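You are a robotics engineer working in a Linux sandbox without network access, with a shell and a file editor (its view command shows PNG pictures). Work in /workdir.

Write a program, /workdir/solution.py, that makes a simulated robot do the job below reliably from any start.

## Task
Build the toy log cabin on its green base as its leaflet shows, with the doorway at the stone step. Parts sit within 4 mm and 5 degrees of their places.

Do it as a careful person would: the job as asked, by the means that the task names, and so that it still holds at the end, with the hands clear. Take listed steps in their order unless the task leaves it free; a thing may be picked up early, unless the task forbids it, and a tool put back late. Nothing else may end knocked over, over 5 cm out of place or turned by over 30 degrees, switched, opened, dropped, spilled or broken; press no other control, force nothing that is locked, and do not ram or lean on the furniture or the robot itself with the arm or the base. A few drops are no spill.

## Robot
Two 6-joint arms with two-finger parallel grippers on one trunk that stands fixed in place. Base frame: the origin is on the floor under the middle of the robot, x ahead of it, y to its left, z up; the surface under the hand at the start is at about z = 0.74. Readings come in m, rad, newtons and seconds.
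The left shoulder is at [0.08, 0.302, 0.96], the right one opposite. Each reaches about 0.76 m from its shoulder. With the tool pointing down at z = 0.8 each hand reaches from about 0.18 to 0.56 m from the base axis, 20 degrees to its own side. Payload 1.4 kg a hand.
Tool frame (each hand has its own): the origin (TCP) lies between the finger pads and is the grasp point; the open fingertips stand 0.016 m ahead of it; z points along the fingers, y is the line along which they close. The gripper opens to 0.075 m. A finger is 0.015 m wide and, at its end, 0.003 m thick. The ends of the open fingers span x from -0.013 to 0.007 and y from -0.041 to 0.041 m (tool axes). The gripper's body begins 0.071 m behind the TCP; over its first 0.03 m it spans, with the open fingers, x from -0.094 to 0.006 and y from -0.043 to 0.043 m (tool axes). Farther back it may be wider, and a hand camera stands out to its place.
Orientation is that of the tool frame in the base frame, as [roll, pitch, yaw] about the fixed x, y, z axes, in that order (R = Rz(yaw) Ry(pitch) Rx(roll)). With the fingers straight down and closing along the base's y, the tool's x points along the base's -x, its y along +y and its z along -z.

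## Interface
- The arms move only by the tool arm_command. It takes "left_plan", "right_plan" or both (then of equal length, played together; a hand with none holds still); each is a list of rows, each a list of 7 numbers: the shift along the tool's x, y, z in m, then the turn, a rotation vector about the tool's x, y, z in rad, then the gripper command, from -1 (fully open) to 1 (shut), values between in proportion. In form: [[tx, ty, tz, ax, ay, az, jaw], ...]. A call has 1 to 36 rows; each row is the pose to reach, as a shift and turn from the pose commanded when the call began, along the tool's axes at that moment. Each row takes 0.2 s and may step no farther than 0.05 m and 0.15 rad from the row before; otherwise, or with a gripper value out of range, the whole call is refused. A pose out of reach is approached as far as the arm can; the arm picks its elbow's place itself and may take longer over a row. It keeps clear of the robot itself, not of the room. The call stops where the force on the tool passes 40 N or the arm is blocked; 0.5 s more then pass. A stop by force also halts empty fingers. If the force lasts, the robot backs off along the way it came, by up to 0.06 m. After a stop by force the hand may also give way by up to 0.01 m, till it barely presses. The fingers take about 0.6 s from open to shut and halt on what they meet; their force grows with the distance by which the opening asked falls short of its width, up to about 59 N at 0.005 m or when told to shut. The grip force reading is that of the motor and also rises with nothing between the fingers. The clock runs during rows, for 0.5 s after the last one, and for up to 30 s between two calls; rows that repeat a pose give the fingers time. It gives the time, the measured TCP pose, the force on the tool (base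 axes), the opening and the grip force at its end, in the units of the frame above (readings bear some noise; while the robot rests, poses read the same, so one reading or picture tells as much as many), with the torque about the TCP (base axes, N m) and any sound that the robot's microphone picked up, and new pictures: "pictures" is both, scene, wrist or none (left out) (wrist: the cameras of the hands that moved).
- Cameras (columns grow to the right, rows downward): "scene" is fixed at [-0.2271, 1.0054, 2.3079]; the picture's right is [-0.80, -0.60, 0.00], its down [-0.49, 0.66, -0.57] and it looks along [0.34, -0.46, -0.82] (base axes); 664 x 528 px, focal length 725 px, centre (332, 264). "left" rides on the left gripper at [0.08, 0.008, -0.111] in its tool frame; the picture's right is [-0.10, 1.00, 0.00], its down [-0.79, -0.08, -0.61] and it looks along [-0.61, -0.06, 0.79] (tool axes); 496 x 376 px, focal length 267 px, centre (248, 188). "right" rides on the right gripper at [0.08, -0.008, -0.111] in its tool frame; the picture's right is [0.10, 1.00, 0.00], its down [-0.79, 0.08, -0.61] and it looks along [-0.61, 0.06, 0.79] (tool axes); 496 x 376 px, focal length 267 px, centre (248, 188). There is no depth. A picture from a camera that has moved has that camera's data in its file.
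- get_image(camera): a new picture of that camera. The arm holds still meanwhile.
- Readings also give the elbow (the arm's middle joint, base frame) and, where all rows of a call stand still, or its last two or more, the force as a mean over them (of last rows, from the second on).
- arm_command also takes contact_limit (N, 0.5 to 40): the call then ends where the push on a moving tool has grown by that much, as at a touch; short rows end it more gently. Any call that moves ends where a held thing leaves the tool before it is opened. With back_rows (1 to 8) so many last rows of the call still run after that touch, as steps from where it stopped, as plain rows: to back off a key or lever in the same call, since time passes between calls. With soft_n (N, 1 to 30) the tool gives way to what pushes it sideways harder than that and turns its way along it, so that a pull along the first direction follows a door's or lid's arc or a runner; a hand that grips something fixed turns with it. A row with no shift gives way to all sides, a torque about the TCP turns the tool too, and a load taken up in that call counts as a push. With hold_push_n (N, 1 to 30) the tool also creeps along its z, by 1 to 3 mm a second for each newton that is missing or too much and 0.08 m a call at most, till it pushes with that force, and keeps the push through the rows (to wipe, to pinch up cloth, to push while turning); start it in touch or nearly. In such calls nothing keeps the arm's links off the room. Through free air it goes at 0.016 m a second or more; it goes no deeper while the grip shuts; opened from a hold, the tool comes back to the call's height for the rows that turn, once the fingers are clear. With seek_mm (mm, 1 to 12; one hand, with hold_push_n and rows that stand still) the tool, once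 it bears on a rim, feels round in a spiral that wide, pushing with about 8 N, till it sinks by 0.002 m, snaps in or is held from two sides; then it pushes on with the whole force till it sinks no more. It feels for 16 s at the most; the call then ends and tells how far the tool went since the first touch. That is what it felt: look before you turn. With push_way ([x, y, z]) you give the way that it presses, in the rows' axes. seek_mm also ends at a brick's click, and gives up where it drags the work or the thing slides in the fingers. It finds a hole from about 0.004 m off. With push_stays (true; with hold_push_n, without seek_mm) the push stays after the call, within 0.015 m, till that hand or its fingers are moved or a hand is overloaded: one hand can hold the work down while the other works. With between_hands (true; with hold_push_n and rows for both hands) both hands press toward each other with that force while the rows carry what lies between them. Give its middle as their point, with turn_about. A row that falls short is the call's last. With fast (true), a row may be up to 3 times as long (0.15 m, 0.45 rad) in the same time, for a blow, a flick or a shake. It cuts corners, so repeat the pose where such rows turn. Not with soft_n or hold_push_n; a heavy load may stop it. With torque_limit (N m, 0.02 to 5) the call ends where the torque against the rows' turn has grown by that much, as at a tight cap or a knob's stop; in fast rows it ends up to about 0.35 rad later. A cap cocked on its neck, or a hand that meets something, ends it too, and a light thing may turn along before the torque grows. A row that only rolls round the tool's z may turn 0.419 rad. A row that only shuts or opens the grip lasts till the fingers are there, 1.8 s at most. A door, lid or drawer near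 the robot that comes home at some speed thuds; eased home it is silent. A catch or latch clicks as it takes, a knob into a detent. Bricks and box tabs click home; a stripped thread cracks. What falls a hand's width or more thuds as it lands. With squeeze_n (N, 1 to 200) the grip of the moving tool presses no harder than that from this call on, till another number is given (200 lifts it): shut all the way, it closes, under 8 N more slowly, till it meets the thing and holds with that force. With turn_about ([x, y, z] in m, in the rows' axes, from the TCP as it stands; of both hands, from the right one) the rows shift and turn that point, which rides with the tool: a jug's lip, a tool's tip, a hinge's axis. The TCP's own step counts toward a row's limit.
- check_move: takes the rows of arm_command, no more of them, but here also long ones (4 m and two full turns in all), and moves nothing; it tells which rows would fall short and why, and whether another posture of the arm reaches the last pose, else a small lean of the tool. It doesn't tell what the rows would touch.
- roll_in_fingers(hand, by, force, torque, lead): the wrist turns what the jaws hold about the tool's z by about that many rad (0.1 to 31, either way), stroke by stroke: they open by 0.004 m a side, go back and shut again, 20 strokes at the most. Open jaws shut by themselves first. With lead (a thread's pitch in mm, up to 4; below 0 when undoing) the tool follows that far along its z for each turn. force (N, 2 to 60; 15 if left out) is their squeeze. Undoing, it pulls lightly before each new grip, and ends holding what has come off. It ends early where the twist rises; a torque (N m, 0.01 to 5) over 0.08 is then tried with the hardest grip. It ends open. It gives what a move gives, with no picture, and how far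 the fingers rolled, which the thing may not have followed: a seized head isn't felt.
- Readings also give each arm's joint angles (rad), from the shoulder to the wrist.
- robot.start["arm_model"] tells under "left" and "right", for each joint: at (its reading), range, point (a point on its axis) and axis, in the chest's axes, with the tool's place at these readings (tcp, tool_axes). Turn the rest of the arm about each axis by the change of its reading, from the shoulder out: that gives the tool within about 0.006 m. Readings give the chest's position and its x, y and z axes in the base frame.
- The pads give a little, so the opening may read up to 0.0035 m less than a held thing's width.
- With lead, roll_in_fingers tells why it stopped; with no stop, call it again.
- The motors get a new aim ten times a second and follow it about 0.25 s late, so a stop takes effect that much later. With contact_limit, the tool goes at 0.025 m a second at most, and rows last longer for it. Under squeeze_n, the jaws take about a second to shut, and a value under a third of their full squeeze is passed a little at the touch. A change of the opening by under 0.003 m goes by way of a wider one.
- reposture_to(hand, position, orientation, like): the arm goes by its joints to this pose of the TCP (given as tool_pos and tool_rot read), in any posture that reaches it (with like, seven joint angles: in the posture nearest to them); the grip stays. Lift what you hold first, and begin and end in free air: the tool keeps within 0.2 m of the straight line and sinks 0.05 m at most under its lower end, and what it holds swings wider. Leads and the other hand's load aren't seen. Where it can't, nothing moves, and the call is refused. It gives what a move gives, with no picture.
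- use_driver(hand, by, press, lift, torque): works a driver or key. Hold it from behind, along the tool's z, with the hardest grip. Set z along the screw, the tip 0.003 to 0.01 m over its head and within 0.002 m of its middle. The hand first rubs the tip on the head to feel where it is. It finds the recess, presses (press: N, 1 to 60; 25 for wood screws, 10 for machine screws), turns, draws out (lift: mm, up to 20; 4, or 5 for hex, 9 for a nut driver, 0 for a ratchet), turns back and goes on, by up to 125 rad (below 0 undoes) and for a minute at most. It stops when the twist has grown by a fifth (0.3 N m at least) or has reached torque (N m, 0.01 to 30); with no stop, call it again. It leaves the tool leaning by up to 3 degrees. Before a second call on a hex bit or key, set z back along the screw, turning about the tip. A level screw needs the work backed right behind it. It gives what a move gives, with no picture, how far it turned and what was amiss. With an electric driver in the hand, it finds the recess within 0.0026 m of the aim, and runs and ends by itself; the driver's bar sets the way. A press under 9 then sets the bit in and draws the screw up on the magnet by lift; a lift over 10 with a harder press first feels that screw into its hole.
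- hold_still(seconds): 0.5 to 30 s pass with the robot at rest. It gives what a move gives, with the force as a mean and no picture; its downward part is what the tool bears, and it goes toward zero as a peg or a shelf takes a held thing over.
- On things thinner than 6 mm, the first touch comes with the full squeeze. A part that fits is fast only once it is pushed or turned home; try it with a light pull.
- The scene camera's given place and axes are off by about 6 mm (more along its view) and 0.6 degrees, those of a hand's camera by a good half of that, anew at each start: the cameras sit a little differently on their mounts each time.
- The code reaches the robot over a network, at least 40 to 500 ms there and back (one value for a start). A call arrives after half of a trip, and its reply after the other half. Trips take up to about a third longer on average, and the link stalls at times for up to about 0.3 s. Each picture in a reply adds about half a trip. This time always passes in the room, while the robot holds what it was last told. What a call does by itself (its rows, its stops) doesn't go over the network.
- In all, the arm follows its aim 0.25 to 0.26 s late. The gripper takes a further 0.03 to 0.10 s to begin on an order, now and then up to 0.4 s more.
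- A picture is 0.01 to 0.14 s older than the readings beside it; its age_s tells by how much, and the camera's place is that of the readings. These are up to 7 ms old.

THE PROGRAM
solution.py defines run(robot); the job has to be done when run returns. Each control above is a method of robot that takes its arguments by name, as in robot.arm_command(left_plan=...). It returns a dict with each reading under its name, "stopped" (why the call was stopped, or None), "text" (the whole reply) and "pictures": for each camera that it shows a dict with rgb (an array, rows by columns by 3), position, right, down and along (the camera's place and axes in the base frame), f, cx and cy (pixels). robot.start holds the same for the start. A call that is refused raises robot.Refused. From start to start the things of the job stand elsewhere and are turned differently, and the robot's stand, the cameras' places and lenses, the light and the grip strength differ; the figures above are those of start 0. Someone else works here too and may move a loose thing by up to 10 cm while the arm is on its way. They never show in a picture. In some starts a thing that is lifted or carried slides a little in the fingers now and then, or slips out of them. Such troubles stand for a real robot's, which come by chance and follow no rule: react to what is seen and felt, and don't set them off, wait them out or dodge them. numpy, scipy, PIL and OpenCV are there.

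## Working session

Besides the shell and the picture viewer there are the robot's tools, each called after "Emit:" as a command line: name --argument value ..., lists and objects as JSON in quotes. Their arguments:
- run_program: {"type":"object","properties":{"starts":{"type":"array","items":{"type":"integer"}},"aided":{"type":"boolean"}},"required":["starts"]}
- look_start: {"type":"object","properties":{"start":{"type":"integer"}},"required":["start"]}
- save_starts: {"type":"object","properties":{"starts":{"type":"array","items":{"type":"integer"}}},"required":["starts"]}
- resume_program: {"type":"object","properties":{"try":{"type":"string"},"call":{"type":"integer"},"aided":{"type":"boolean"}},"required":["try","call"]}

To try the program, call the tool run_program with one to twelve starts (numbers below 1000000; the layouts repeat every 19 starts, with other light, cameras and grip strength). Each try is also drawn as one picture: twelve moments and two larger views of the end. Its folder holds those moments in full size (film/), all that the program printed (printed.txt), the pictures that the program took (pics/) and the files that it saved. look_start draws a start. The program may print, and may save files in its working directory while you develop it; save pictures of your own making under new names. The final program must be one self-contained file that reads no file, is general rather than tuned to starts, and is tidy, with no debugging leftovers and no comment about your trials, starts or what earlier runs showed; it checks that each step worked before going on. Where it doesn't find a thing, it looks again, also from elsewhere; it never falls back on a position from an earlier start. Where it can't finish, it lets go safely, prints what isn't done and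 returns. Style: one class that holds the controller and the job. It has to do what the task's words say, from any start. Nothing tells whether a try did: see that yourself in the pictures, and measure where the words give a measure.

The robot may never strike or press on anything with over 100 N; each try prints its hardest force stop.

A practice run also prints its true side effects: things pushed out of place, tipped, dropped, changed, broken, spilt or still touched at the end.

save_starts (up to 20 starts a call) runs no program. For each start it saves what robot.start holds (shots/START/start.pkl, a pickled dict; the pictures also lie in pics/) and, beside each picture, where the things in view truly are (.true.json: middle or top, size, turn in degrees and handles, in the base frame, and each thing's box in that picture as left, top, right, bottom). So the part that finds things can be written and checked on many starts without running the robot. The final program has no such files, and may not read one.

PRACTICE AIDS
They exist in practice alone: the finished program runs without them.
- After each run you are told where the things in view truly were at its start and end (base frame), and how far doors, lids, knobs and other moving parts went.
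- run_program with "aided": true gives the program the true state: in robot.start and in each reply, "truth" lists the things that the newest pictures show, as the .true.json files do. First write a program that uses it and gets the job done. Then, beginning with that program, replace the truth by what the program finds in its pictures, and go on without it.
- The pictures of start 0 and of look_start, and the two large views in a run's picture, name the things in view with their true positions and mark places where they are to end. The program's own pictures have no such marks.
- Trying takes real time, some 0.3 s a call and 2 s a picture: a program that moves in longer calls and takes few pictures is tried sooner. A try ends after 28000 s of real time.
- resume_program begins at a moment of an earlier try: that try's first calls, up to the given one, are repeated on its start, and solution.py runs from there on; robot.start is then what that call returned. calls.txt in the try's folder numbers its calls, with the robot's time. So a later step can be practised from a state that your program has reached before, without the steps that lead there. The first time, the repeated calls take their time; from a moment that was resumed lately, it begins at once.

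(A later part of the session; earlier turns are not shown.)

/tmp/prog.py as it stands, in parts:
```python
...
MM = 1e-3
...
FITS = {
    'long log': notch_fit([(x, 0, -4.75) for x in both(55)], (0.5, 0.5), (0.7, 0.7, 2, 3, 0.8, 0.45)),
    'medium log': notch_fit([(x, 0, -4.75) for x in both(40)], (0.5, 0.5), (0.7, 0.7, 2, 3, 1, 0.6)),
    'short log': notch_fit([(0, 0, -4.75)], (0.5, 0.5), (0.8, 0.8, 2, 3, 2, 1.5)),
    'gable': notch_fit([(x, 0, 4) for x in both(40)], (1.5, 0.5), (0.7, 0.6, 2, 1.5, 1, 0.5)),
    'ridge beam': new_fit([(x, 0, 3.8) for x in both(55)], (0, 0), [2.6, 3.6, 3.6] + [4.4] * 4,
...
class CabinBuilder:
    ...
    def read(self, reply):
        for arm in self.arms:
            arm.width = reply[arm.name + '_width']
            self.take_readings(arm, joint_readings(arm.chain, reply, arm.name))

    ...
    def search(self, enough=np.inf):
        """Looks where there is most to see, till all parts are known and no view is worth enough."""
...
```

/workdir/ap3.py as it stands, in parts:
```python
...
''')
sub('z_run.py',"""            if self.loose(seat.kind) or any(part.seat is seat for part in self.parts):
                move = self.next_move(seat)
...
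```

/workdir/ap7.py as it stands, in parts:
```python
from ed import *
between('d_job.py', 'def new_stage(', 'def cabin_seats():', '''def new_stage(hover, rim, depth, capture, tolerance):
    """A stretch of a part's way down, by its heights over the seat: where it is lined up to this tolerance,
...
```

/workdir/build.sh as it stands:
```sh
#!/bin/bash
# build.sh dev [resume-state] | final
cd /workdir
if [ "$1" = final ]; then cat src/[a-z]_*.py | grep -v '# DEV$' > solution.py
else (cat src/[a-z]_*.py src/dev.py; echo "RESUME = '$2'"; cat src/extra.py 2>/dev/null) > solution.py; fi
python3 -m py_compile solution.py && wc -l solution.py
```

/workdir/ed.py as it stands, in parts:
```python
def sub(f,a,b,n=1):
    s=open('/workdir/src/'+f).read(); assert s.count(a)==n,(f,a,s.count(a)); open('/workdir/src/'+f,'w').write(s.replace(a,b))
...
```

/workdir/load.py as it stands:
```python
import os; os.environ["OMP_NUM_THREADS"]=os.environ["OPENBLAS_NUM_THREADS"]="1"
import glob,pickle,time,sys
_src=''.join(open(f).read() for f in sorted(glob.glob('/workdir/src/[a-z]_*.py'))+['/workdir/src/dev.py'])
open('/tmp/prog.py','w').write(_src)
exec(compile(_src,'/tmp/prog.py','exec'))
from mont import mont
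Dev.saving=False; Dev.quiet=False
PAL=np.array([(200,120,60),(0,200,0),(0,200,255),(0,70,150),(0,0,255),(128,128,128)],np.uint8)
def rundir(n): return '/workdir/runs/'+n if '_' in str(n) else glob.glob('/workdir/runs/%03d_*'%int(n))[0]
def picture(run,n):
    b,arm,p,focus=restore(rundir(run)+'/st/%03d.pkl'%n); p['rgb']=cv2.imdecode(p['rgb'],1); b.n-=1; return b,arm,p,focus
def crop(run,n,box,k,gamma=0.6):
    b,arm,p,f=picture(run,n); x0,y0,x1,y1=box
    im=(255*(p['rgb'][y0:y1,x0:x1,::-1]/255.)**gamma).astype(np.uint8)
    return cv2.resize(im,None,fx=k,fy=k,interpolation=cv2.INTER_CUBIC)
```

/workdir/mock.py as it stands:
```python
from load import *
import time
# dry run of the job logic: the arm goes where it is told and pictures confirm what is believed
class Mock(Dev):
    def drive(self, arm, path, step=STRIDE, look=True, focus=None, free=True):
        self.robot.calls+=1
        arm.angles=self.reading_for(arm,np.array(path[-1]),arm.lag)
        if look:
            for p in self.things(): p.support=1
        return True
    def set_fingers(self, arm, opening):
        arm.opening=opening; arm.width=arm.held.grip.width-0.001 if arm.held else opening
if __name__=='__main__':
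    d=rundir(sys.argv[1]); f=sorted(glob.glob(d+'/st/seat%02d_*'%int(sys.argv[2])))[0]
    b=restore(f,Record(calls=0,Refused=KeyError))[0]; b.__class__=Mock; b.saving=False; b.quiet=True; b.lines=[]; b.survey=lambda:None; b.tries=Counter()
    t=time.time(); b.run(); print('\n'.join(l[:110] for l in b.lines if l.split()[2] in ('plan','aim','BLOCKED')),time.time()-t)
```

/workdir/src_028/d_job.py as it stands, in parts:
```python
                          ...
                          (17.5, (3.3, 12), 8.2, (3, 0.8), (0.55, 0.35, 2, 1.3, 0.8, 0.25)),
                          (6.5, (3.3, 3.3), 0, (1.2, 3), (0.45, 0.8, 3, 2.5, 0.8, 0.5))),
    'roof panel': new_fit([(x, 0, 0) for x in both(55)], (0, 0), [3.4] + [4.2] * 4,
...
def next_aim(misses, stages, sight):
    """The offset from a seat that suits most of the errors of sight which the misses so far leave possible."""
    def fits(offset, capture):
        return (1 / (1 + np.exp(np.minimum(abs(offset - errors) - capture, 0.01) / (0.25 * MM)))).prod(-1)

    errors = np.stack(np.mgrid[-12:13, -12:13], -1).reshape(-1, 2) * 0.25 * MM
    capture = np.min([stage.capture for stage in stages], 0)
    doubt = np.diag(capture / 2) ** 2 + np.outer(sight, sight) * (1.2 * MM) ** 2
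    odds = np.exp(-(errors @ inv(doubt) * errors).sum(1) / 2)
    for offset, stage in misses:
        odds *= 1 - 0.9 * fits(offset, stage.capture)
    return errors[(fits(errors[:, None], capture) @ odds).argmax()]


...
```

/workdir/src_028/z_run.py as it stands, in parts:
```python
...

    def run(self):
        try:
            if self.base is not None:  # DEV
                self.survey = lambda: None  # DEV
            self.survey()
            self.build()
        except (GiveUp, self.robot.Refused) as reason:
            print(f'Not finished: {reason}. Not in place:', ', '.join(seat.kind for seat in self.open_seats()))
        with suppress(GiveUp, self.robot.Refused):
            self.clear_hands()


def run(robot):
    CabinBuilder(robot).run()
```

```bash
cd /workdir; cat st.py; grep -n "def seat_place" -A22 src/*.py; python3 st.py ridge 026 | cut -c1-700; python3 st.py ridge 022 | cut -c1-600;  python3 st.py ridge 025 | cut -c1-600
```

```text
import sys,re,glob
kind=sys.argv[1]
for d in sorted(sum((glob.glob('/workdir/runs/%s*'%r) for r in sys.argv[2:]),[])):
    L=open(d+'/log.txt').read().split('\n'); on=False; out=''
    for l in L:
        if ' plan ' in l:
            on=' plan '+kind in l and 'seat' in l
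            if on: m=re.search(r'(left|right) .*\((.*)\)',l); g=m[2].split(', '); out+='\n   %s%s/%s:'%(m[1][0].upper(),g[0],g[3])
        elif on and ' lower ' in l:
            v=[float(x) for x in re.findall(r'-?\d+\.\d*',l.split('lower')[1])]; out+=' (%.1f,%.1f|%.1f,%.1f,w%.1f)%.1f'%(v[0],v[1],v[2],v[3],v[7],v[4])
        elif on and ' aim ' in l: v=re.findall(r'-?\d+\.\d*',l.split('aim')[1]); out+=' >%s,%s'%(v[2],v[3])
        elif on and 'BLOCKED' in l: out+=' B'
    print(d[-10:],out.replace('\n   ',' ',1))
src/i_plan.py:133:    def seat_place(self, seat):
src/i_plan.py-134-        """A seat's pose on the base, shifted with the parts that it rests on."""
src/i_plan.py-135-        points, shifts = carry(seat.place, seat.bearings), np.zeros(seat.bearings.shape)
src/i_plan.py-136-        for below in self.parts:
src/i_plan.py-137-            if below.seat and below.seat.step < seat.step:
src/i_plan.py-138-                inside = np.max([depth_in(hull, carry(inv(below.due), points)) for hull in below.solid.hulls], 0)
src/i_plan.py-139-                shifts[inside > -MM] = (carry(self.local(below) @ inv(below.due), points) - points)[inside > -MM]
src/i_plan.py-140-        shifts -= np.clip(shifts, -seat.slack, seat.slack)
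src/i_plan.py-141-        span = points[-1] - points[0]
src/i_plan.py-142-        yaw = np.cross(span, shifts[-1] - shifts[0])[2] / (span @ span + 1e-9)
src/i_plan.py-143-        return pose(points.mean(0) + shifts.mean(0), yaw * UP) @ pose(-points.mean(0)) @ seat.place
26_start72  R-14/20: (-0.5,-0.4|-0.2,0.4,w0.1)5.1 (0.2,0.7|-0.5,0.4,w0.1)4.8 >-1.0,0.0 (-0.6,0.0|-3.3,-1.0,w0.1)14.5 >1.75,0.0 (-0.7,0.2|-1.6,0.4,w0.1)7.5 (-0.6,0.1|-0.9,-0.1,w0.1)3.3
26_start73  L-14/30: (0.7,0.6|0.4,0.6,w0.1)7.1 (0.2,-0.2|1.0,-0.5,w-0.1)5.5 >-1.25,0.0 (0.2,-0.1|0.4,0.0,w-0.1)0.9
26_start74  L-14/10: (0.0,-0.1|-0.1,-0.5,w0.1)6.1 (0.4,-0.2|-0.4,-0.5,w-0.1)0.5
26_start75  R-14/0: (0.3,0.1|-0.1,0.7,w-0.1)8.9 (0.5,0.9|-0.8,0.1,w-0.1)8.6 >-0.75,0.0 (-0.0,0.3|-1.3,0.8,w-0.1)8.9 (-0.2,1.0|-1.6,0.2,w-0.1)8.8 >1.0,0.0 (-0.0,0.8|-1.3,1.1,w-0.4)8.9 (-0.5,1.2|-1.9,0.2,w-0.0)8.7 >1.75,0.0 (-0.1,0.7|-1.3,0.8,w-0.2)9.0 (-0.4,0.9|-1.8,0.1,w-0.1)8.9 >-1.5,0.0 (0.1,0.2|-3.2,-1.1,w0.7)14.6 >-1.5,-0.25 (-0.3,0.3|-3.3,-0.4,w0.2)14.6 >2.25,0.0 B (3.7,-2.9|5.0,1.1,w-0.1)9.2 >-0.25,0.0 (2.9,-1.7|3.8,2.4,w-0.4)9.2
   L-14/20: (0.0,0.0|1.8,-0.8,w-0.2)15.0 >0.0,0.0 (0.1,-0.3|1.1,-1.7,w-0.9)15.4 >-0.25,0.25 (0.2,0.0|2.5,-1.6,w-0.2)15.5 >0.0,0.0 (0.3,-0.4|2.5,-1.7,w-0.0)15.5 >-0.25,0.75 (0.1,-0.1|2.5,-1.2,w-0.1)13.6 >0.0,-0.75 (-0.4,0.1|2.2,-0.9,w0.1)15.4 >-0.25,0.75 (0.4,0.7|2.4,-0.8,w0.1)6.6 (0.6,0.1|1.4,-0.4,w0.1)5.5 >-1.75,0.75 (-0.3,0.5|0.1,0.4,w-0.0)0.9
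   R-14/0: (-0.0,0.3|0.5,-0.2,w0.2)8.1 (-0.4,-0.1|-0.9,-0.5,w-0.1)0.8
   R-14/0: (0.7,0.4|1.8,0.6,w0.3)12.2 >0.0,-0.25 (0.1,0.2|0.5,-0.3,w0.3)5.4 (0.0,-0.6|-1.1,-0.4,w0.2)3.8 >-0.75,-0.25 (-0.1,0.1|0.3,0.4,w0.1)2.8
   R-14/0: (0.2,0.2|-0.2,-0.6,w0.1)7.0 (0.6,-0.0|-0.7,0.3,w0.1)4.3 >-0.75,0.0 (0.1,-0.4|0.4,-0.1,w-0.1)2.8
   R-14/0: (0.1,0.4|-0.3,-0.6,w0.2)5.3 (0.2,-0.5|-2.5,-0.6,w0.3)1.2
26_start76  L0/40: (-0.1,0.4|-0.4,1.3,w-0.0)7.3 (0.3,0.4|0.5,0.9,w0.3)-0.0
26_start77  L0/30: (-2.0,0.3|-0.7,0.7,w0.2)13.0 >0.0,-0.75 (-0.8,0.1|-2.4,1.2,w0.1)6.6 (0.1,0.2|-1.1,0.6,w0.1)0.4
26_start78  L0/40: (0.9,-0.2|0.5,0.3,w0.4)8.7 (-0.4,-0.1|0.1,0.4,w0.6)0.0
26_start79  R-14/20: (0.3,-0.1|0.3,-0.7,w0.3)11.3 >0.0,0.0 (-0.4,-0.1|-0.5,0.5,w-0.1)7.7 (-0.1,-0.0|-0.8,0.4,w0.2)0.4
26_start80  R-14/10: (-0.0,0.2|-0.2,1.7,w0.3)4.5 (1.0,1.0|0.1,2.0,w0.4)-2.1
26_start81  L0/30: (-0.5,0.3|-2.5,-0.3,w0.1)12.7 >0.0,-0.75 (0.2,0.1|-1.0,-1.9,w0.2)11.8 >0.0,1.25 (0.2,0.1|0.1,-1.4,w0.1)9.7 >0.0,-1.5 (-0.7,0.5|-0.9,-1.6,w-0.1)12.3 >0.0,-2.0 (1.9,1.4|1.3,1.9,w0.1)6.8 (-0.4,0.6|-0.6,0.8,w0.1)3.7
26_start82 
26_start83  L-30/40: (-0.5,0.4|-0.8,1.5,w-0.4)10.0 >0.0,-0.25 (-0.4,-0.2|4.0,1.6,w-0.1)15.8 >0.0,0.0 (-0.5,0.0|-0.3,-0.8,w-0.0)5.9 (-0.0,0.1|0.4,0.3,w-0.1)2.9
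   L-14/10: (0.3,0.1|0.2,-0.6,w0.2)5.2 (0.3,-0.0|-0.3,-0.6,w0.1)0.1
_start1027  L0/30: (-0.1,-0.5|0.1,-0.2,w-0.1)6.9 (-0.2,0.2|-0.4,0.3,w-0.4)0.8
22_start57  L0/30: (0.1,0.0|0.3,1.6,w-0.2)3.3 (-0.5,0.3|-1.1,-1.1,w0.1)3.5 >0.5,0.0 (0.3,0.9|0.4,0.7,w0.2)-0.0
22_start60  R-14/10: (-1.1,0.3|-2.2,1.0,w0.1)14.0 >0.0,-0.25 B (-1.0,0.8|-1.0,0.8,w0.0)0.9
   R-14/10: B (-1.6,-0.5|-1.4,-0.7,w-0.1)0.9
   L-14/30: (0.1,0.0|0.6,0.7,w0.2)7.5 (0.0,-0.0|-0.2,0.0,w0.1)3.0 >-1.25,0.0 (0.2,0.5|0.0,0.4,w-0.0)4.1 >1.5,0.0 (0.3,0.1|-0.2,-0.2,w-0.0)3.9 >-1.75,0.0 (0.0,0.0|0.0,0.6,w0.1)8.4 (-0.3,0.4|-0.2,0.5,w-0.1)4.1 >0.75,0.0 (-0.1,0.5|-0.1,0.4,w-0.0)3.1
22_start61  R-14/10: (-0.5,0.1|-0.5,-0.9,w-0.1)6.4 (-0.1,-0.2|0.0,-1.0,w0.0)-1.1
22_start63  R-14/-20: (-0.3,-0.2|-0.8,0.9,w-0.0)6.0 (0.2,0.3|-0.3,1.0,w-0.1)-0.5
22_start64  L-30/40: B (-0.5,-0.2|-0.4,-1.5,w-0.2)2.6
   R-14/10: (0.1,-0.1|0.1,0.9,w0.2)7.1 (0.1,0.2|-1.0,1.3,w0.2)-1.2
_start2001 
_start2002  L-30/40:
_start2003  L-14/0:
   L-14/0: (0.6,0.7|-8.6,0.8,w-0.5)9.3 >0.0,-0.25 (-0.3,0.4|-8.6,1.0,w-0.6)8.6 (0.6,0.3|0.9,1.2,w-0.0)5.0 >-0.75,-0.25 (0.7,0.2|1.2,0.0,w0.0)1.2
_start2004  L-14/0:
   L-14/0: (0.5,-0.1|-11.9,0.3,w-0.5)7.0 (-0.5,-0.1|-1.0,-0.1,w0.1)3.0 >0.75,0.0 (0.4,-0.1|0.4,0.0,w-0.1)2.6
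```

```bash
cd /workdir; cat > ta.py <<'EOF'
import sys,re,glob,numpy as np
from collections import defaultdict
rows=defaultdict(list)
for d in sorted(sum((glob.glob('/workdir/runs/%s*'%r) for r in ('022','024','025','026','027','028')),[])):
    try: L=open(d+'/log.txt').read().split('\n')
    except: continue
    kind=None
    for l in L:
        if ' plan ' in l:
            kind=re.search(r'plan (.*?) (left|right)',l)[1] if 'seat' in l else None; aim=np.zeros(2); prev=99; n=0
        elif kind and ' lower ' in l:
            v=[float(x) for x in re.findall(r'-?\d+\.\d*',l.split('lower')[1])]
            rows[kind].append((*(aim+v[:2]),v[4],prev,n)); prev=v[4]
        elif kind and ' aim ' in l:
            v=re.findall(r'-?\d+\.\d*',l.split('aim')[1]); aim=np.array(v[2:4],float); n+=1
            if n%3==0: prev=99
            elif l.split('aim')[1].split()[0]=='0': prev=99
            if n>={'ridge beam':7,'roof panel':5,'chimney':5}.get(kind,4): kind=None
        elif kind and 'BLOCKED' in l: kind=None
def tab(name,x,ok):
    e=[-9,-1.75,-1.25,-.75,-.25,.25,.75,1.25,1.75,9]
    print(name.ljust(26),' '.join(('%d/%d'%(ok[(x>a)&(x<=b)].sum(),((x>a)&(x<=b)).sum())).rjust(8) for a,b in zip(e,e[1:])))
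print(' '*26,' '.join(str(v).rjust(8) for v in (-2,-1.5,-1,-.5,0,.5,1,1.5,2)))
for k,r in rows.items():
    r=np.array(r)
    for first in (True,False):
        f=(r[:,4]==0)==first; t=' first' if first else ' later'
        if k=='ridge beam':
            s1=(r[:,3]>11)&f; s2=(r[:,3]<=11)&f
            tab(k+' s1 y'+t,r[s1,1],r[s1,2]<10.5); tab(k+' s2 x'+t,r[s2,0],r[s2,2]<3.2)
        elif k=='chimney':
            s1=(r[:,3]>11)&f
            tab(k+' x'+t,r[s1,0],r[s1,2]<10); tab(k+' y'+t,r[s1,1],r[s1,2]<10)
        else:
            tab(k+' x'+t,r[f,0],r[f,2]<3.2); tab(k+' y'+t,r[f,1],r[f,2]<3.2)
EOF
python3 ta.py
```

```text
                                 -2     -1.5       -1     -0.5        0      0.5        1      1.5        2
short log x first               0/0      0/0    12/13    30/31    43/45    26/28    15/18      0/0      0/0
short log y first               0/0      1/1    23/25    22/23    42/44    30/32     8/10      0/0      0/0
short log x later               0/1      0/0      1/1      3/3      3/4      2/2      2/2      0/0      0/0
short log y later               0/0      0/0      2/3      2/3      3/3      0/0      3/3      1/1      0/0
long log x first                0/0      0/1      7/8    24/29    48/51    38/46    13/16      0/0      0/0
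long log y first                0/1      1/1      6/9    34/38    43/49    30/36    14/15      2/2      0/0
long log x later                0/4      0/5      0/8      0/7      2/3      1/7     2/10      0/4      0/2
long log y later                0/0      0/1      0/3     1/14     1/16     2/14      1/2      0/0      0/0
medium log x first              0/0      0/0     9/10    22/23    41/42    44/45    11/12      0/1      0/0
medium log y first              0/0      0/0      8/8    34/34    50/51    25/28     9/10      0/1      1/1
medium log x later              0/0      0/1      0/0      3/3      1/3      1/1      1/1      0/0      1/1
medium log y later              0/0      0/0      1/1      1/1      4/5      1/3      0/0      0/0      0/0
gable x first                   0/0      0/0      4/4    27/27    18/19    16/18      3/5      0/0      0/0
gable y first                   0/0      0/0      1/2    17/18    26/26    21/23      3/4      0/0      0/0
gable x later                   0/0      0/4      1/2      3/3      0/1      0/0      1/3      0/1      0/0
gable y later                   0/0      0/1      0/0      0/1      4/6      1/6      0/0      0/0      0/0
ridge beam s1 y first           0/0      0/0      1/1      5/7    21/24    12/18      0/1      0/0      0/0
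ridge beam s2 x first           0/0      1/1      0/0      5/7     8/13      6/9      1/1      0/0      0/0
ridge beam s1 y later           0/1      0/1      1/3     8/17    16/24     9/11      1/2      2/3      0/0
ridge beam s2 x later           0/5      0/7     3/11      3/7     7/14     5/12      2/8      0/6      0/8
roof panel x first              0/0      0/0      2/3    22/24    22/24    13/18      0/2      0/0      0/0
roof panel y first              0/0      0/0      5/6    14/16    23/28    16/18      1/1      0/2      0/0
roof panel x later              0/1      0/2      1/1      2/4    12/18     6/11      0/0      0/0      0/0
roof panel y later              1/3      1/2      2/4      5/7      3/5      6/9      3/5      0/1      0/1
chimney x first                 0/0      0/0      0/1     8/10    15/22      4/5      0/0      0/0      0/0
chimney y first                 0/0      0/0      1/1      6/9    16/22      4/5      0/1      0/0      0/0
chimney x later                 0/0      0/0      2/2      2/6      2/3      1/5      2/3      1/1      0/0
chimney y later                 0/0      0/0      0/0      0/0     6/14      2/3      1/2      1/1      0/0
```

```bash
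cd /workdir; cat > t.py <<'EOF'
from load import *
def aim2(misses, stages, sight, blame, sd):
    def fits(offset, capture):
        return (1 / (1 + np.exp(np.minimum(abs(offset - errors) - capture, 0.01) / (0.25 * MM)))).prod(-1)
    errors = np.stack(np.mgrid[-12:13, -12:13], -1).reshape(-1, 2) * 0.25 * MM
    capture = np.min([stage.capture for stage in stages], 0)
    doubt = np.diag(capture / 2) ** 2 + np.outer(sight, sight) * (sd * MM) ** 2
    odds = np.exp(-(errors @ inv(doubt) * errors).sum(1) / 2)
    for offset, stage in misses:
        odds *= 1 - blame * fits(offset, stage.capture)
    return errors[(fits(errors[:, None], capture) @ odds).argmax()]
for blame,sd,cap in ((0.9,1.2,1.2),(0.6,0.6,0.7),(0.7,0.6,0.7),(0.6,0.5,0.7),(0.75,0.5,0.7)):
    print('---',blame,sd,cap)
    FITS['ridge beam']['stages'][1].capture[0]=cap*MM
    for k,si,sight in (('ridge beam',1,(1,0)),('ridge beam',0,(1,0)),('ridge beam',0,(0,1)),('long log',0,(1,0)),('gable',0,(1,0)),('roof panel',0,(0,1)),('chimney',0,(1,0))):
        st=FITS[k]['stages']; m=[]; a=np.array([0.2,0.1])*MM; out=[]
        for i in range(len(FITS[k]['margins'])-1):
            m.append((a,st[si])); a=aim2(m,st,np.array(sight,float),blame,sd); out.append('%5.2f,%5.2f'%tuple(a/MM))
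        print(k.ljust(11),si,sight,' | '.join(out))
EOF
python3 t.py; python3 st.py chimney 026 028 | cut -c1-420; python3 st.py roof 028 | cut -c1-420
```

```text
--- 0.9 1.2 1.2
ridge beam  1 (1, 0) -1.50, 0.00 |  1.50, 0.00 | -1.00, 0.00 |  2.00, 0.00 | -2.25, 0.00 |  0.25, 0.00
ridge beam  0 (1, 0)  0.00, 0.00 |  0.00,-0.25 |  0.00, 0.50 |  0.00,-0.75 |  0.00, 0.75 | -2.25,-0.25
ridge beam  0 (0, 1)  0.00,-1.25 |  0.00, 1.25 |  0.00,-0.25 |  0.00, 2.00 |  0.00,-2.00 |  0.00, 0.75
long log    0 (1, 0) -1.25, 0.00 |  1.50, 0.00 | -1.50,-0.25
gable       0 (1, 0) -1.25, 0.00 |  1.50, 0.00 | -1.50,-0.25
roof panel  0 (0, 1) -0.25,-1.00 |  0.00, 1.50 |  0.25,-1.50 | -0.50, 1.25
chimney     0 (1, 0) -1.00, 0.00 |  1.25, 0.00 | -1.50, 0.00 |  1.50, 0.00
--- 0.6 0.6 0.7
ridge beam  1 (1, 0) -0.25, 0.00 |  0.00, 0.00 |  0.50, 0.00 | -0.75, 0.00 |  1.00, 0.00 | -1.00, 0.00
ridge beam  0 (1, 0)  0.00, 0.00 |  0.00, 0.00 |  0.00, 0.00 |  0.00, 0.00 |  0.00, 0.00 |  0.00,-0.25
ridge beam  0 (0, 1)  0.00, 0.00 |  0.00,-0.25 |  0.00, 0.75 |  0.00,-0.75 |  0.00, 1.00 |  0.00,-1.00
long log    0 (1, 0)  0.00, 0.00 | -0.25, 0.00 |  0.50, 0.00
gable       0 (1, 0)  0.00, 0.00 | -0.25, 0.00 |  0.50, 0.00
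roof panel  0 (0, 1)  0.00, 0.00 |  0.00,-0.25 |  0.00, 0.50 | -0.25,-1.00
chimney     0 (1, 0)  0.00, 0.00 | -0.25, 0.00 |  0.25, 0.00 | -0.75, 0.00
--- 0.7 0.6 0.7
ridge beam  1 (1, 0) -0.25, 0.00 |  0.25, 0.00 | -0.75, 0.00 |  1.00, 0.00 | -1.00, 0.00 |  1.00, 0.00
ridge beam  0 (1, 0)  0.00, 0.00 |  0.00, 0.00 |  0.00, 0.00 |  0.00,-0.25 |  0.00, 0.25 |  0.00,-0.50
ridge beam  0 (0, 1)  0.00,-0.25 |  0.00, 0.50 |  0.00,-0.75 |  0.00, 1.00 |  0.00,-1.00 |  0.00, 1.00
long log    0 (1, 0) -0.25, 0.00 |  0.25, 0.00 | -1.00, 0.00
gable       0 (1, 0) -0.25, 0.00 |  0.25, 0.00 | -1.00, 0.00
roof panel  0 (0, 1)  0.00, 0.00 | -0.25,-0.25 |  0.00, 1.00 |  0.00,-1.25
chimney     0 (1, 0) -0.25, 0.00 |  0.00, 0.00 |  0.75, 0.00 | -1.00, 0.00
--- 0.6 0.5 0.7
ridge beam  1 (1, 0) -0.25, 0.00 |  0.00, 0.00 |  0.25, 0.00 | -0.75, 0.00 |  0.75, 0.00 | -0.75, 0.00
ridge beam  0 (1, 0)  0.00, 0.00 |  0.00, 0.00 |  0.00, 0.00 |  0.00, 0.00 |  0.00, 0.00 |  0.00,-0.25
ridge beam  0 (0, 1)  0.00, 0.00 |  0.00,-0.25 |  0.00, 0.50 |  0.00,-0.75 |  0.00, 0.75 |  0.00,-0.75
long log    0 (1, 0)  0.00, 0.00 | -0.25, 0.00 |  0.25, 0.00
gable       0 (1, 0)  0.00, 0.00 | -0.25, 0.00 |  0.25, 0.00
roof panel  0 (0, 1)  0.00, 0.00 |  0.00, 0.00 |  0.00,-0.50 | -0.25, 1.00
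chimney     0 (1, 0)  0.00, 0.00 | -0.25, 0.00 |  0.00, 0.00 |  0.25, 0.00
--- 0.75 0.5 0.7
ridge beam  1 (1, 0) -0.25, 0.00 |  0.25, 0.00 | -0.75, 0.00 |  0.75, 0.00 | -0.75, 0.00 |  1.00, 0.00
ridge beam  0 (1, 0)  0.00, 0.00 |  0.00, 0.00 |  0.00, 0.00 |  0.00,-0.25 |  0.00, 0.50 |  0.00,-0.75
ridge beam  0 (0, 1)  0.00,-0.25 |  0.00, 0.50 |  0.00,-0.75 |  0.00, 1.00 |  0.00,-1.00 |  0.00, 0.75
long log    0 (1, 0) -0.25, 0.00 |  0.25, 0.00 | -1.00,-0.25
gable       0 (1, 0) -0.25, 0.00 |  0.25, 0.00 | -1.00,-0.25
roof panel  0 (0, 1)  0.00, 0.00 | -0.25,-0.50 |  0.00, 1.00 |  0.25,-1.25
chimney     0 (1, 0) -0.25, 0.00 |  0.00, 0.00 |  0.50, 0.00 | -0.75, 0.00
26_start72  L0/45: (-0.2,0.2|0.5,1.2,w1.9)4.5 (-0.2,-0.2|-0.0,0.2,w1.4)0.5
26_start73  L0/30: (-0.2,-0.1|0.6,1.6,w-1.0)0.4 (0.0,-0.3|0.4,0.0,w1.3)0.7
26_start74  L0/0: (-0.2,0.8|-0.4,0.3,w-0.3)10.5 >0.0,-0.25 (-0.3,0.2|-1.1,-0.2,w-0.4)3.0 (0.2,0.3|-0.5,0.2,w0.0)-0.3
26_start75  L0/20:
   L0/20: (-0.4,-0.3|-4.4,-4.1,w-0.6)18.5 >0.0,0.5 (1.1,1.1|0.6,1.1,w-0.9)5.6 (0.4,0.8|0.0,0.4,w0.4)2.2
26_start76  L0/40: (-0.0,-0.0|0.1,-1.0,w-1.5)10.4 >1.0,0.0 (0.3,0.2|-0.2,-2.5,w-0.4)5.2 (-0.0,-0.0|0.0,-0.6,w-0.2)0.1
26_start77  L0/20: (-0.2,0.1|-1.1,-0.1,w2.4)11.5 >0.75,0.0 (0.4,-0.2|-1.0,0.5,w1.7)7.0 (-0.5,0.4|-1.0,0.2,w0.3)0.9
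26_start78  L0/30: (-0.0,-0.3|-1.1,0.3,w-0.2)8.2 (-0.1,-0.2|-0.2,0.1,w2.0)0.6
26_start79  L0/-20: (-0.7,-0.0|0.2,0.8,w-1.2)6.9 (0.4,0.3|0.7,0.4,w-0.7)0.7
26_start80  R0/30: (-0.5,0.1|-0.1,-1.1,w1.1)7.5 (-0.0,0.1|0.0,-0.5,w-0.2)0.6
26_start81  L0/20: (-0.1,0.5|-1.1,-0.6,w0.9)6.4 (0.7,-0.2|0.2,-0.3,w-0.4)0.2
26_start82 
26_start83  L0/30: (0.4,-0.3|-0.1,0.3,w-1.1)7.5 (-0.2,-0.3|-0.4,-0.2,w-0.3)0.8
   R0/10: (-0.1,-0.3|-0.0,-0.4,w1.2)8.5 (-0.0,-0.1|-0.2,0.0,w0.4)0.5
28_start84  L0/0: (0.2,0.1|-0.9,-0.3,w-1.5)7.0 (-0.3,-0.3|-0.7,-0.6,w-0.3)0.5
28_start85  L0/20: (-0.1,-0.3|-0.4,-0.2,w-1.8)11.0 >0.5,0.0 (-0.0,0.3|-0.6,-0.5,w-1.2)8.4 (0.0,-0.1|-0.4,-0.6,w-0.2)0.1
28_start86  L0/0:
   L0/0: (-0.0,0.2|0.1,0.8,w-1.2)8.9 (-0.7,0.3|0.0,0.3,w0.6)0.9
28_start87  L0/20: (0.0,-0.2|-0.9,-0.7,w-2.0)5.5 (0.6,0.3|0.8,0.7,w0.7)0.9
28_start88  L0/20: (-0.1,0.2|-0.6,-0.7,w0.3)3.3 (0.8,0.1|0.6,-0.2,w-0.7)0.6
28_start89  L0/-30: (-0.1,-0.3|0.6,-0.5,w-1.9)8.1 (-0.5,-0.7|-0.3,-0.6,w-1.0)0.9
28_start90  L0/0: (-0.0,-0.3|-0.8,0.6,w0.5)6.5 (0.5,-0.1|0.7,0.1,w-0.4)1.2
28_start91  L0/45: (0.5,0.2|0.8,1.2,w1.3)8.2 (0.8,1.0|0.8,0.7,w2.2)1.7
28_start92  L0/30: (-0.3,0.4|0.1,1.0,w2.5)9.0 (-0.2,-0.3|-0.0,-0.0,w0.4)1.3
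28_start93  L0/0: (0.0,0.4|-0.8,-0.0,w-0.5)7.0 (0.0,0.6|-0.4,0.4,w0.4)-0.1
28_start94  L0/20: (-0.4,0.2|0.7,1.8,w1.3)3.9 (0.3,0.0|0.4,-0.0,w0.6)0.8
28_start95  L0/40: (0.2,-0.1|-0.0,-1.4,w-0.1)5.5 (-0.4,0.8|-0.2,0.9,w-0.8)-0.1
28_start84  R0/20: (-0.6,0.7|0.4,-1.7,w-0.3)2.1
   R0/10: (0.2,-0.6|-1.9,-1.6,w0.4)1.4
28_start85  L0/40: (-0.4,0.7|-0.5,2.4,w0.3)2.8 >0.25,-0.5 (-0.1,-0.9|0.2,2.5,w-0.1)2.3
   R0/55: (-0.0,0.2|-1.2,-0.7,w0.6)1.5
28_start86  L0/30: (-0.3,-0.8|0.1,1.4,w0.4)3.0 >0.25,0.5 (-0.2,0.1|0.2,2.1,w0.3)2.1
   R0/10: (-0.0,0.1|-1.3,-0.9,w0.1)1.9
28_start87  L-38/50: (-0.3,0.1|0.2,2.4,w0.2)2.9 >0.25,0.0 (-0.6,-0.9|-0.5,1.2,w0.6)3.0
   R-38/40: (-0.6,-0.1|-1.5,-0.4,w0.6)2.3
28_start88  R0/50: (-0.6,0.5|0.6,-1.2,w-0.5)1.3
   R38/-10: (-0.4,-0.6|1.0,0.6,w0.8)3.0 >0.0,0.75 (-0.2,0.3|0.8,0.6,w0.6)2.0
28_start89  R0/40: (0.1,-0.0|0.9,0.8,w-0.1)3.3
   R0/50: (0.5,0.6|-1.1,0.3,w0.7)2.0
28_start90  R0/10: (0.2,-0.1|1.2,-0.6,w-0.3)1.5
   L0/20: (-0.0,0.0|-1.4,-0.6,w-0.2)2.6
28_start91  R0/40: (0.8,1.3|0.7,4.5,w0.7)6.4 >-0.25,-0.5 (-2.3,-1.3|-3.9,1.4,w-0.2)5.2 >0.0,-0.5 (0.2,0.5|-11.6,3.3,w-1.0)20.9 >-0.25,-0.75 B (-0.3,1.6|-0.2,2.0,w-0.0)0.3
   L0/0: (0.3,-0.3|0.7,-2.7,w0.6)3.5 >-0.25,0.75 (0.4,-0.4|6.9,-11.2,w0.1)10.2 >-0.5,-1.25 (1.1,-0.7|5.7,-8.5,w-0.1)8.8 >-0.25,1.25 (0.0,0.4|-0.8,-1.4,w0.5)5.5 >-1.0,-1.25 (-0.3,-0.1|-2.1,-1.4,w0.8)5.3 >0.75,1.5 (-1.6,-0.9|-2.0,-1.1,w-0.4)0.0
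   L0/10: (0.5,-0.9|0.9,1.4,w0.4)3.9 >-0.25,0.75 (0.6,0.1|1.4,0.6,w0.0)2.6
   R0/10: (-0.1,0.7|-1.3,2.0,w-0.2)2.4
28_start92  L0/10: (-0.3,-0.6|1.2,0.4,w0.3)1.8
   R0/0: (0.5,0.0|-0.6,1.2,w-0.4)2.4 >-0.25,-0.25 (0.2,-0.5|-0.4,0.2,w-0.3)2.2
28_start93  R0/30: (-0.3,0.2|-0.6,2.5,w-0.1)1.2
   R0/10: (-0.5,-0.0|-1.2,-0.6,w0.3)2.5
28_start94  R0/30: (-0.2,-0.7|0.6,1.9,w0.6)2.9 >0.0,0.5 (-0.7,-0.5|-0.2,2.2,w0.5)3.0 >0.5,0.75 (-1.1,0.4|-1.2,2.7,w0.4)3.3 >1.0,0.0 (-0.6,-0.6|-0.6,2.4,w0.5)3.8 >1.0,0.75 (-1.0,-0.3|-1.1,2.5,w0.6)3.6 >1.25,0.75 (0.1,-0.3|0.2,-0.7,w-0.2)1.2
   L0/0: (-0.2,-0.7|-1.6,-0.8,w-0.1)2.0
   R0/45: (-0.2,0.5|1.2,0.0,w-0.1)1.9
28_start95  L0/20: (0.2,0.0|0.7,3.6,w0.4)2.7 >-0.25,0.0 (0.0,0.3|0.8,4.6,w-0.2)2.4 >0.0,-1.0 (0.7,0.5|1.1,3.3,w-0.2)2.4
   R0/20: (-0.6,-0.5|0.8,0.4,w0.1)2.1
```

```bash
cd /workdir; cat > t.py <<'EOF'
from ed import *
sub('d_job.py',"(6.5, (3.3, 3.3), 0, (1.2, 3), (0.45, 0.8, 3, 2.5, 0.8, 0.5))","(6.5, (3.3, 3.3), 0, (0.7, 3), (0.4, 0.8, 3, 2.5, 0.8, 0.5))")
sub('d_job.py',"np.outer(sight, sight) * (1.2 * MM) ** 2","np.outer(sight, sight) * (0.6 * MM) ** 2")
sub('d_job.py',"odds *= 1 - 0.9 * fits(","odds *= 1 - 0.75 * fits(")
sub('z_run.py',"        except (GiveUp, self.robot.Refused) as reason:","        except Exception as reason:")
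sub('z_run.py',"    def run(self):\n","    def run(self):\n        \"\"\"Builds the cabin. Whatever ends the work, the hands let go and leave.\"\"\"\n")
EOF
python3 t.py; ./build.sh dev; timeout 400 python3 mock.py 028_start93 12 | tail -15
```

```text
2139 solution.py
c0 p99 plan gable right 0.0 [0.325, -0.444] (-14, 0, 0, 0, 0, 0) seat 12
c12 p99 plan gable right 1.8 [0.237, -0.46] (-14, 0, 0, 0, 0, 0) seat 13
c24 p99 plan ridge beam left 0.0 [0.543, 0.115] (-14, 0, 0, 10, 0, 0) seat 14
c41 p99 plan roof panel right 1.1 [0.411, -0.251] (0, 0, 90, 30, 0, 0) seat 15
c53 p99 plan roof panel right 0.0 [0.538, -0.273] (0, 0, 90, 10, 0, 0) seat 16
c65 p99 plan chimney left 0.0 [0.416, 0.436] (0, 0, 0, 0, 0, 0) seat 17 3.0724570751190186
```

```bash
cd /workdir; ./build.sh final; grep -n "DEV\|note(\|checkpoint\|label\|pickle\|open(\|print(\|^class \|^import\|^from\|truth" solution.py; python3 -m pyflakes solution.py 2>&1 | head; sed -n 1,60p solution.py; cat src/dev.py
```

```text
2021 solution.py
8:from collections import Counter, defaultdict
9:from contextlib import suppress
10:from functools import lru_cache
11:from itertools import accumulate, product
13:import cv2
14:import numpy as np
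15:from numpy.linalg import inv, norm
24:class Record:
287:    labels = np.full(a.shape, GREY, np.uint8)
288:    labels[a < -0.03 - 0.07 * light] = TABLE
290:    labels[warm] = np.where(b - a + 0.25 * light > 0.08, WOOD, BROWN)[warm]
291:    labels[(b - 2 * a > 0.5) & (b > 0.3) & (rgb[..., 0] < 248)] = GREEN
292:    labels[(a > 0.5) & (b < 1.1 * a - 0.4)] = RED
293:    return Record(rgb=rgb, labels=labels, light=light, focal=picture['f'],
325:    mask = np.zeros(view.labels.shape, np.uint8)
336:    ways = rays(view, np.argwhere(view.labels >= 0)[:, ::-1] + 0.5) @ camera[:3, :3].T
340:    return ((entry > 0) & (entry < np.maximum(one, other).min(0))).reshape(view.labels.shape)
415:        backdrop = finger_rim & (colour[side] == TABLE) & (view.labels[y, x] != GREY)
416:        colour[side, backdrop] = view.labels[y, x][backdrop]
493:    return table[view.labels] * ~unknown
498:    outside = np.where(view.labels == GREY, -0.1, 1) * ~grown(blob, 1)
509:        hue = (view.labels[blob] == solid.colour).mean()
518:    green = grown(grown((view.labels == GREEN) & ~unknown, -3), 3)
521:    labels, guesses = view.labels[tuple(grid.T)], []
526:        guesses.append((((colours == GREEN) != (labels == GREEN)).sum() / max((colours == GREEN).sum(), 1), place))
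896:class GiveUp(Exception):
900:class Slipped(Exception):
904:class CabinBuilder:
1164:        labels = view.labels[grown(self.outline(view, arm, body), -1) & ~view.hidden]
1165:        return ((labels == TABLE) | ((labels == GREEN) & (body is not self.base))).sum() / (len(labels) + 30)
1225:        if ((view.labels == GREEN) & ~view.hidden).sum() < 8000:
1230:        if misfit < 0.15 and (step & ~view.hidden & (view.labels > GREEN)).sum() > max(200, 0.6 * step.sum()):
1244:        camera, ground_shows = self.place(arm.camera), known | (view.labels == TABLE)
1248:            patches = grown(grown(np.isin(view.labels, colours) & ~known & ~view.hidden, -1), 1)
1293:        self.table += np.where(view.labels[y, x] == TABLE, 1, -0.3 * ~known[y, x]) * seen
2015:            print(f'Not finished: {reason}. Not in place:', ', '.join(seat.kind for seat in self.open_seats()))
python3.13: No module named pyflakes
"""Builds the toy log cabin.

The hand cameras are matched against models of the parts, edge by edge. One Kalman filter
holds the places of the parts together with the errors of the arms and the camera mounts.
Each part is gripped so that both its pick and its place are in reach, steered over its seat
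by sight, lowered, and checked after the fingers have let go.
"""
from collections import Counter, defaultdict
from contextlib import suppress
from functools import lru_cache
from itertools import accumulate, product

import cv2
import numpy as np
from numpy.linalg import inv, norm

MM = 1e-3
DEG = np.pi / 180
TABLE_Z, TABLE_FRONT = 0.74, 0.13
UP = np.array([0.0, 0.0, 1.0])
CROSS = np.cross(np.eye(3), np.eye(3)[:, None]).reshape(3, 9)


class Record:
    """Named values."""

    def __init__(self, **values):
        vars(self).update(values)


# Rigid motions. A pose is a 4 x 4 matrix, a twist is a shift followed by a rotation vector.

def skew(v):
    return (v @ CROSS).reshape(*v.shape, 3)


def unit(v):
    return v / np.maximum(norm(v, axis=-1, keepdims=True), 1e-12)


def pose(shift=(0, 0, 0), turn=(0, 0, 0)):
    shift, turn = np.broadcast_arrays(np.asarray(shift, float), np.asarray(turn, float))
    angle, k = norm(turn, axis=-1)[..., None, None] / np.pi, skew(turn)
    result = np.tile(np.eye(4), (*shift.shape[:-1], 1, 1))
    result[..., :3, :3] += np.sinc(angle) * k + np.sinc(angle / 2) ** 2 / 2 * (k @ k)
    result[..., :3, 3] = shift
    return result


def turned(axis, degrees):
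    return pose(turn=np.multiply.outer(np.asarray(degrees) * DEG, np.eye(3)['xyz'.index(axis)]))


def moved(start, twist):
    twist = np.asarray(twist, float)
    return start @ pose(twist[..., :3], twist[..., 3:])


def twist_to(start, end):
    """The twist, in the axes of start, that leads from start to end."""


# ---- development hooks ----
import io, os, pickle, time, traceback, types
UNIT = spread(1, 1, 1, 1, 1, 1)
np.set_printoptions(precision=1, suppress=True, linewidth=200)


def draw(rgb, s, k=2):
    im = cv2.resize(rgb[..., ::-1].astype(np.uint8), None, fx=k, fy=k, interpolation=cv2.INTER_CUBIC)
    for p, f, c in zip(s.pixels, s.found, s.edges.coloured):
        cv2.circle(im, tuple(((p * k - .5) * 8).astype(int).tolist()), 6, ((0, 255, 0) if c else (255, 255, 0)) if f else ((0, 0, 255) if c else (255, 0, 255)), -1, cv2.LINE_AA, 3)
    return im


class Saver(pickle.Pickler):
    def persistent_id(self, o):
        if o is Record: return ('R',)
        if isinstance(o, Record):
            for k, v in SHAPES.items():
                if o is v: return ('S', k)
            for i, v in enumerate(SEATS):
                if o is v: return ('T', i)


class Loader(pickle.Unpickler):
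    def persistent_load(self, p):
        return {'R': lambda: Record, 'S': lambda: SHAPES[p[1]], 'T': lambda: SEATS[p[1]], 'B': lambda: SHAPES['robot'], 'U': lambda: SHAPES['unseen']}[p[0]]()


class Spy:
    def __init__(s, robot): s.r, s.start, s.Refused, s.calls, s.last, s.log = robot, robot.start, robot.Refused, 0, robot.start, []
    def __getattr__(s, name):
        def call(**kw):
            r = getattr(s.r, name)(**kw); s.calls += 1
            if name != 'check_move': s.last = r
            s.log.append((s.calls, name, kw, {k: v for k, v in r.items() if k not in ('pictures',)}))
            return r
        return call


class Dev(CabinBuilder):
    n = 0; lines = None; saving = True; quiet = True
    def note(self, *a):
        def f(x):
            if isinstance(x, list) and x and isinstance(x[0], tuple): return ' '.join('%s:%s%s' % (y[0][:3], y[1], '/%s' % y[2] if y[2] > .03 else '') for y in x)
            if isinstance(x, np.ndarray) and x.shape == (2,): return str(x.round(3).tolist())
            return str(x)
        line = 'c%d p%d ' % (getattr(self.robot, 'calls', 0), self.n) + ' '.join(map(f, a))
        if self.lines is not None: self.lines.append(line)
        if self.saving: open('live.txt', 'a').write(line + '\n')
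        if not self.quiet: print(line)
    def state(self):
        return {k: (v.astype(np.float32) if k in ('table', 'interest') else v) for k, v in vars(self).items() if k not in ('robot', 'shown', 'first', 'last_view', 'lines', 'quiet', 'saving', 'survey')}
    def dump(self, name, *more):
        with open(name, 'wb') as f: Saver(f).dump((self.state(), *more))
    def checkpoint(self, seat):
        if self.saving: self.dump('st/seat%02d_c%d.pkl' % (self.seats.index(seat), self.robot.calls))
    def match(self, *a):
        r = super().match(*a)
        if getattr(self, 'first', None) is None: self.first = self.shown
        return r
    def observe(self, arm, picture, focus=None):
        self.n += 1; self.first = None
        if self.saving:
            p = dict(picture); p['rgb'] = cv2.imencode('.png', p['rgb'])[1]
            self.dump('st/%03d.pkl' % self.n, arm, p, focus)
        before = self.place(arm.hand); t = time.process_time()
        super().observe(arm, picture, focus)
        self.note('seen', arm.name, '%.1fs' % (time.process_time() - t), twist_to(before, self.place(arm.hand)) / UNIT, *(['held', twist_to(arm.held.anchor, self.local(arm.held)) / UNIT] if arm.held else []))
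        if self.saving and self.first is not None: cv2.imwrite('st/%03d.jpg' % self.n, draw(picture['rgb'], self.first)[:560])


def restore(path, robot=None):
    with open(path, 'rb') as f: state, *more = Loader(f).load()
    b = Dev.__new__(Dev); vars(b).update(state); b.robot = robot
    return b, *more


def run(robot):
    os.makedirs('st', exist_ok=True)
    spy = Spy(robot); pickle.dump({k: v for k, v in robot.start.items() if k != 'pictures'}, open('start.pkl', 'wb'))
    if RESUME:
        b = restore(RESUME, spy)[0]; spy.calls = int(RESUME.split('_c')[-1][:-4])
    else: b = Dev(spy)
    b.lines = []; t = time.time()
    try: b.run()
    except Exception: print(traceback.format_exc()[-1500:])
    finally:
        open('log.txt', 'w').write('\n'.join(b.lines) + '\n'); b.dump('end.pkl'); pickle.dump(spy.log, open('calls.pkl', 'wb'))
        print('pictures', b.n, 'calls', spy.calls, 'clock', spy.last['clock'], 'real', round(time.time() - t), 'parts', len(b.parts))
```

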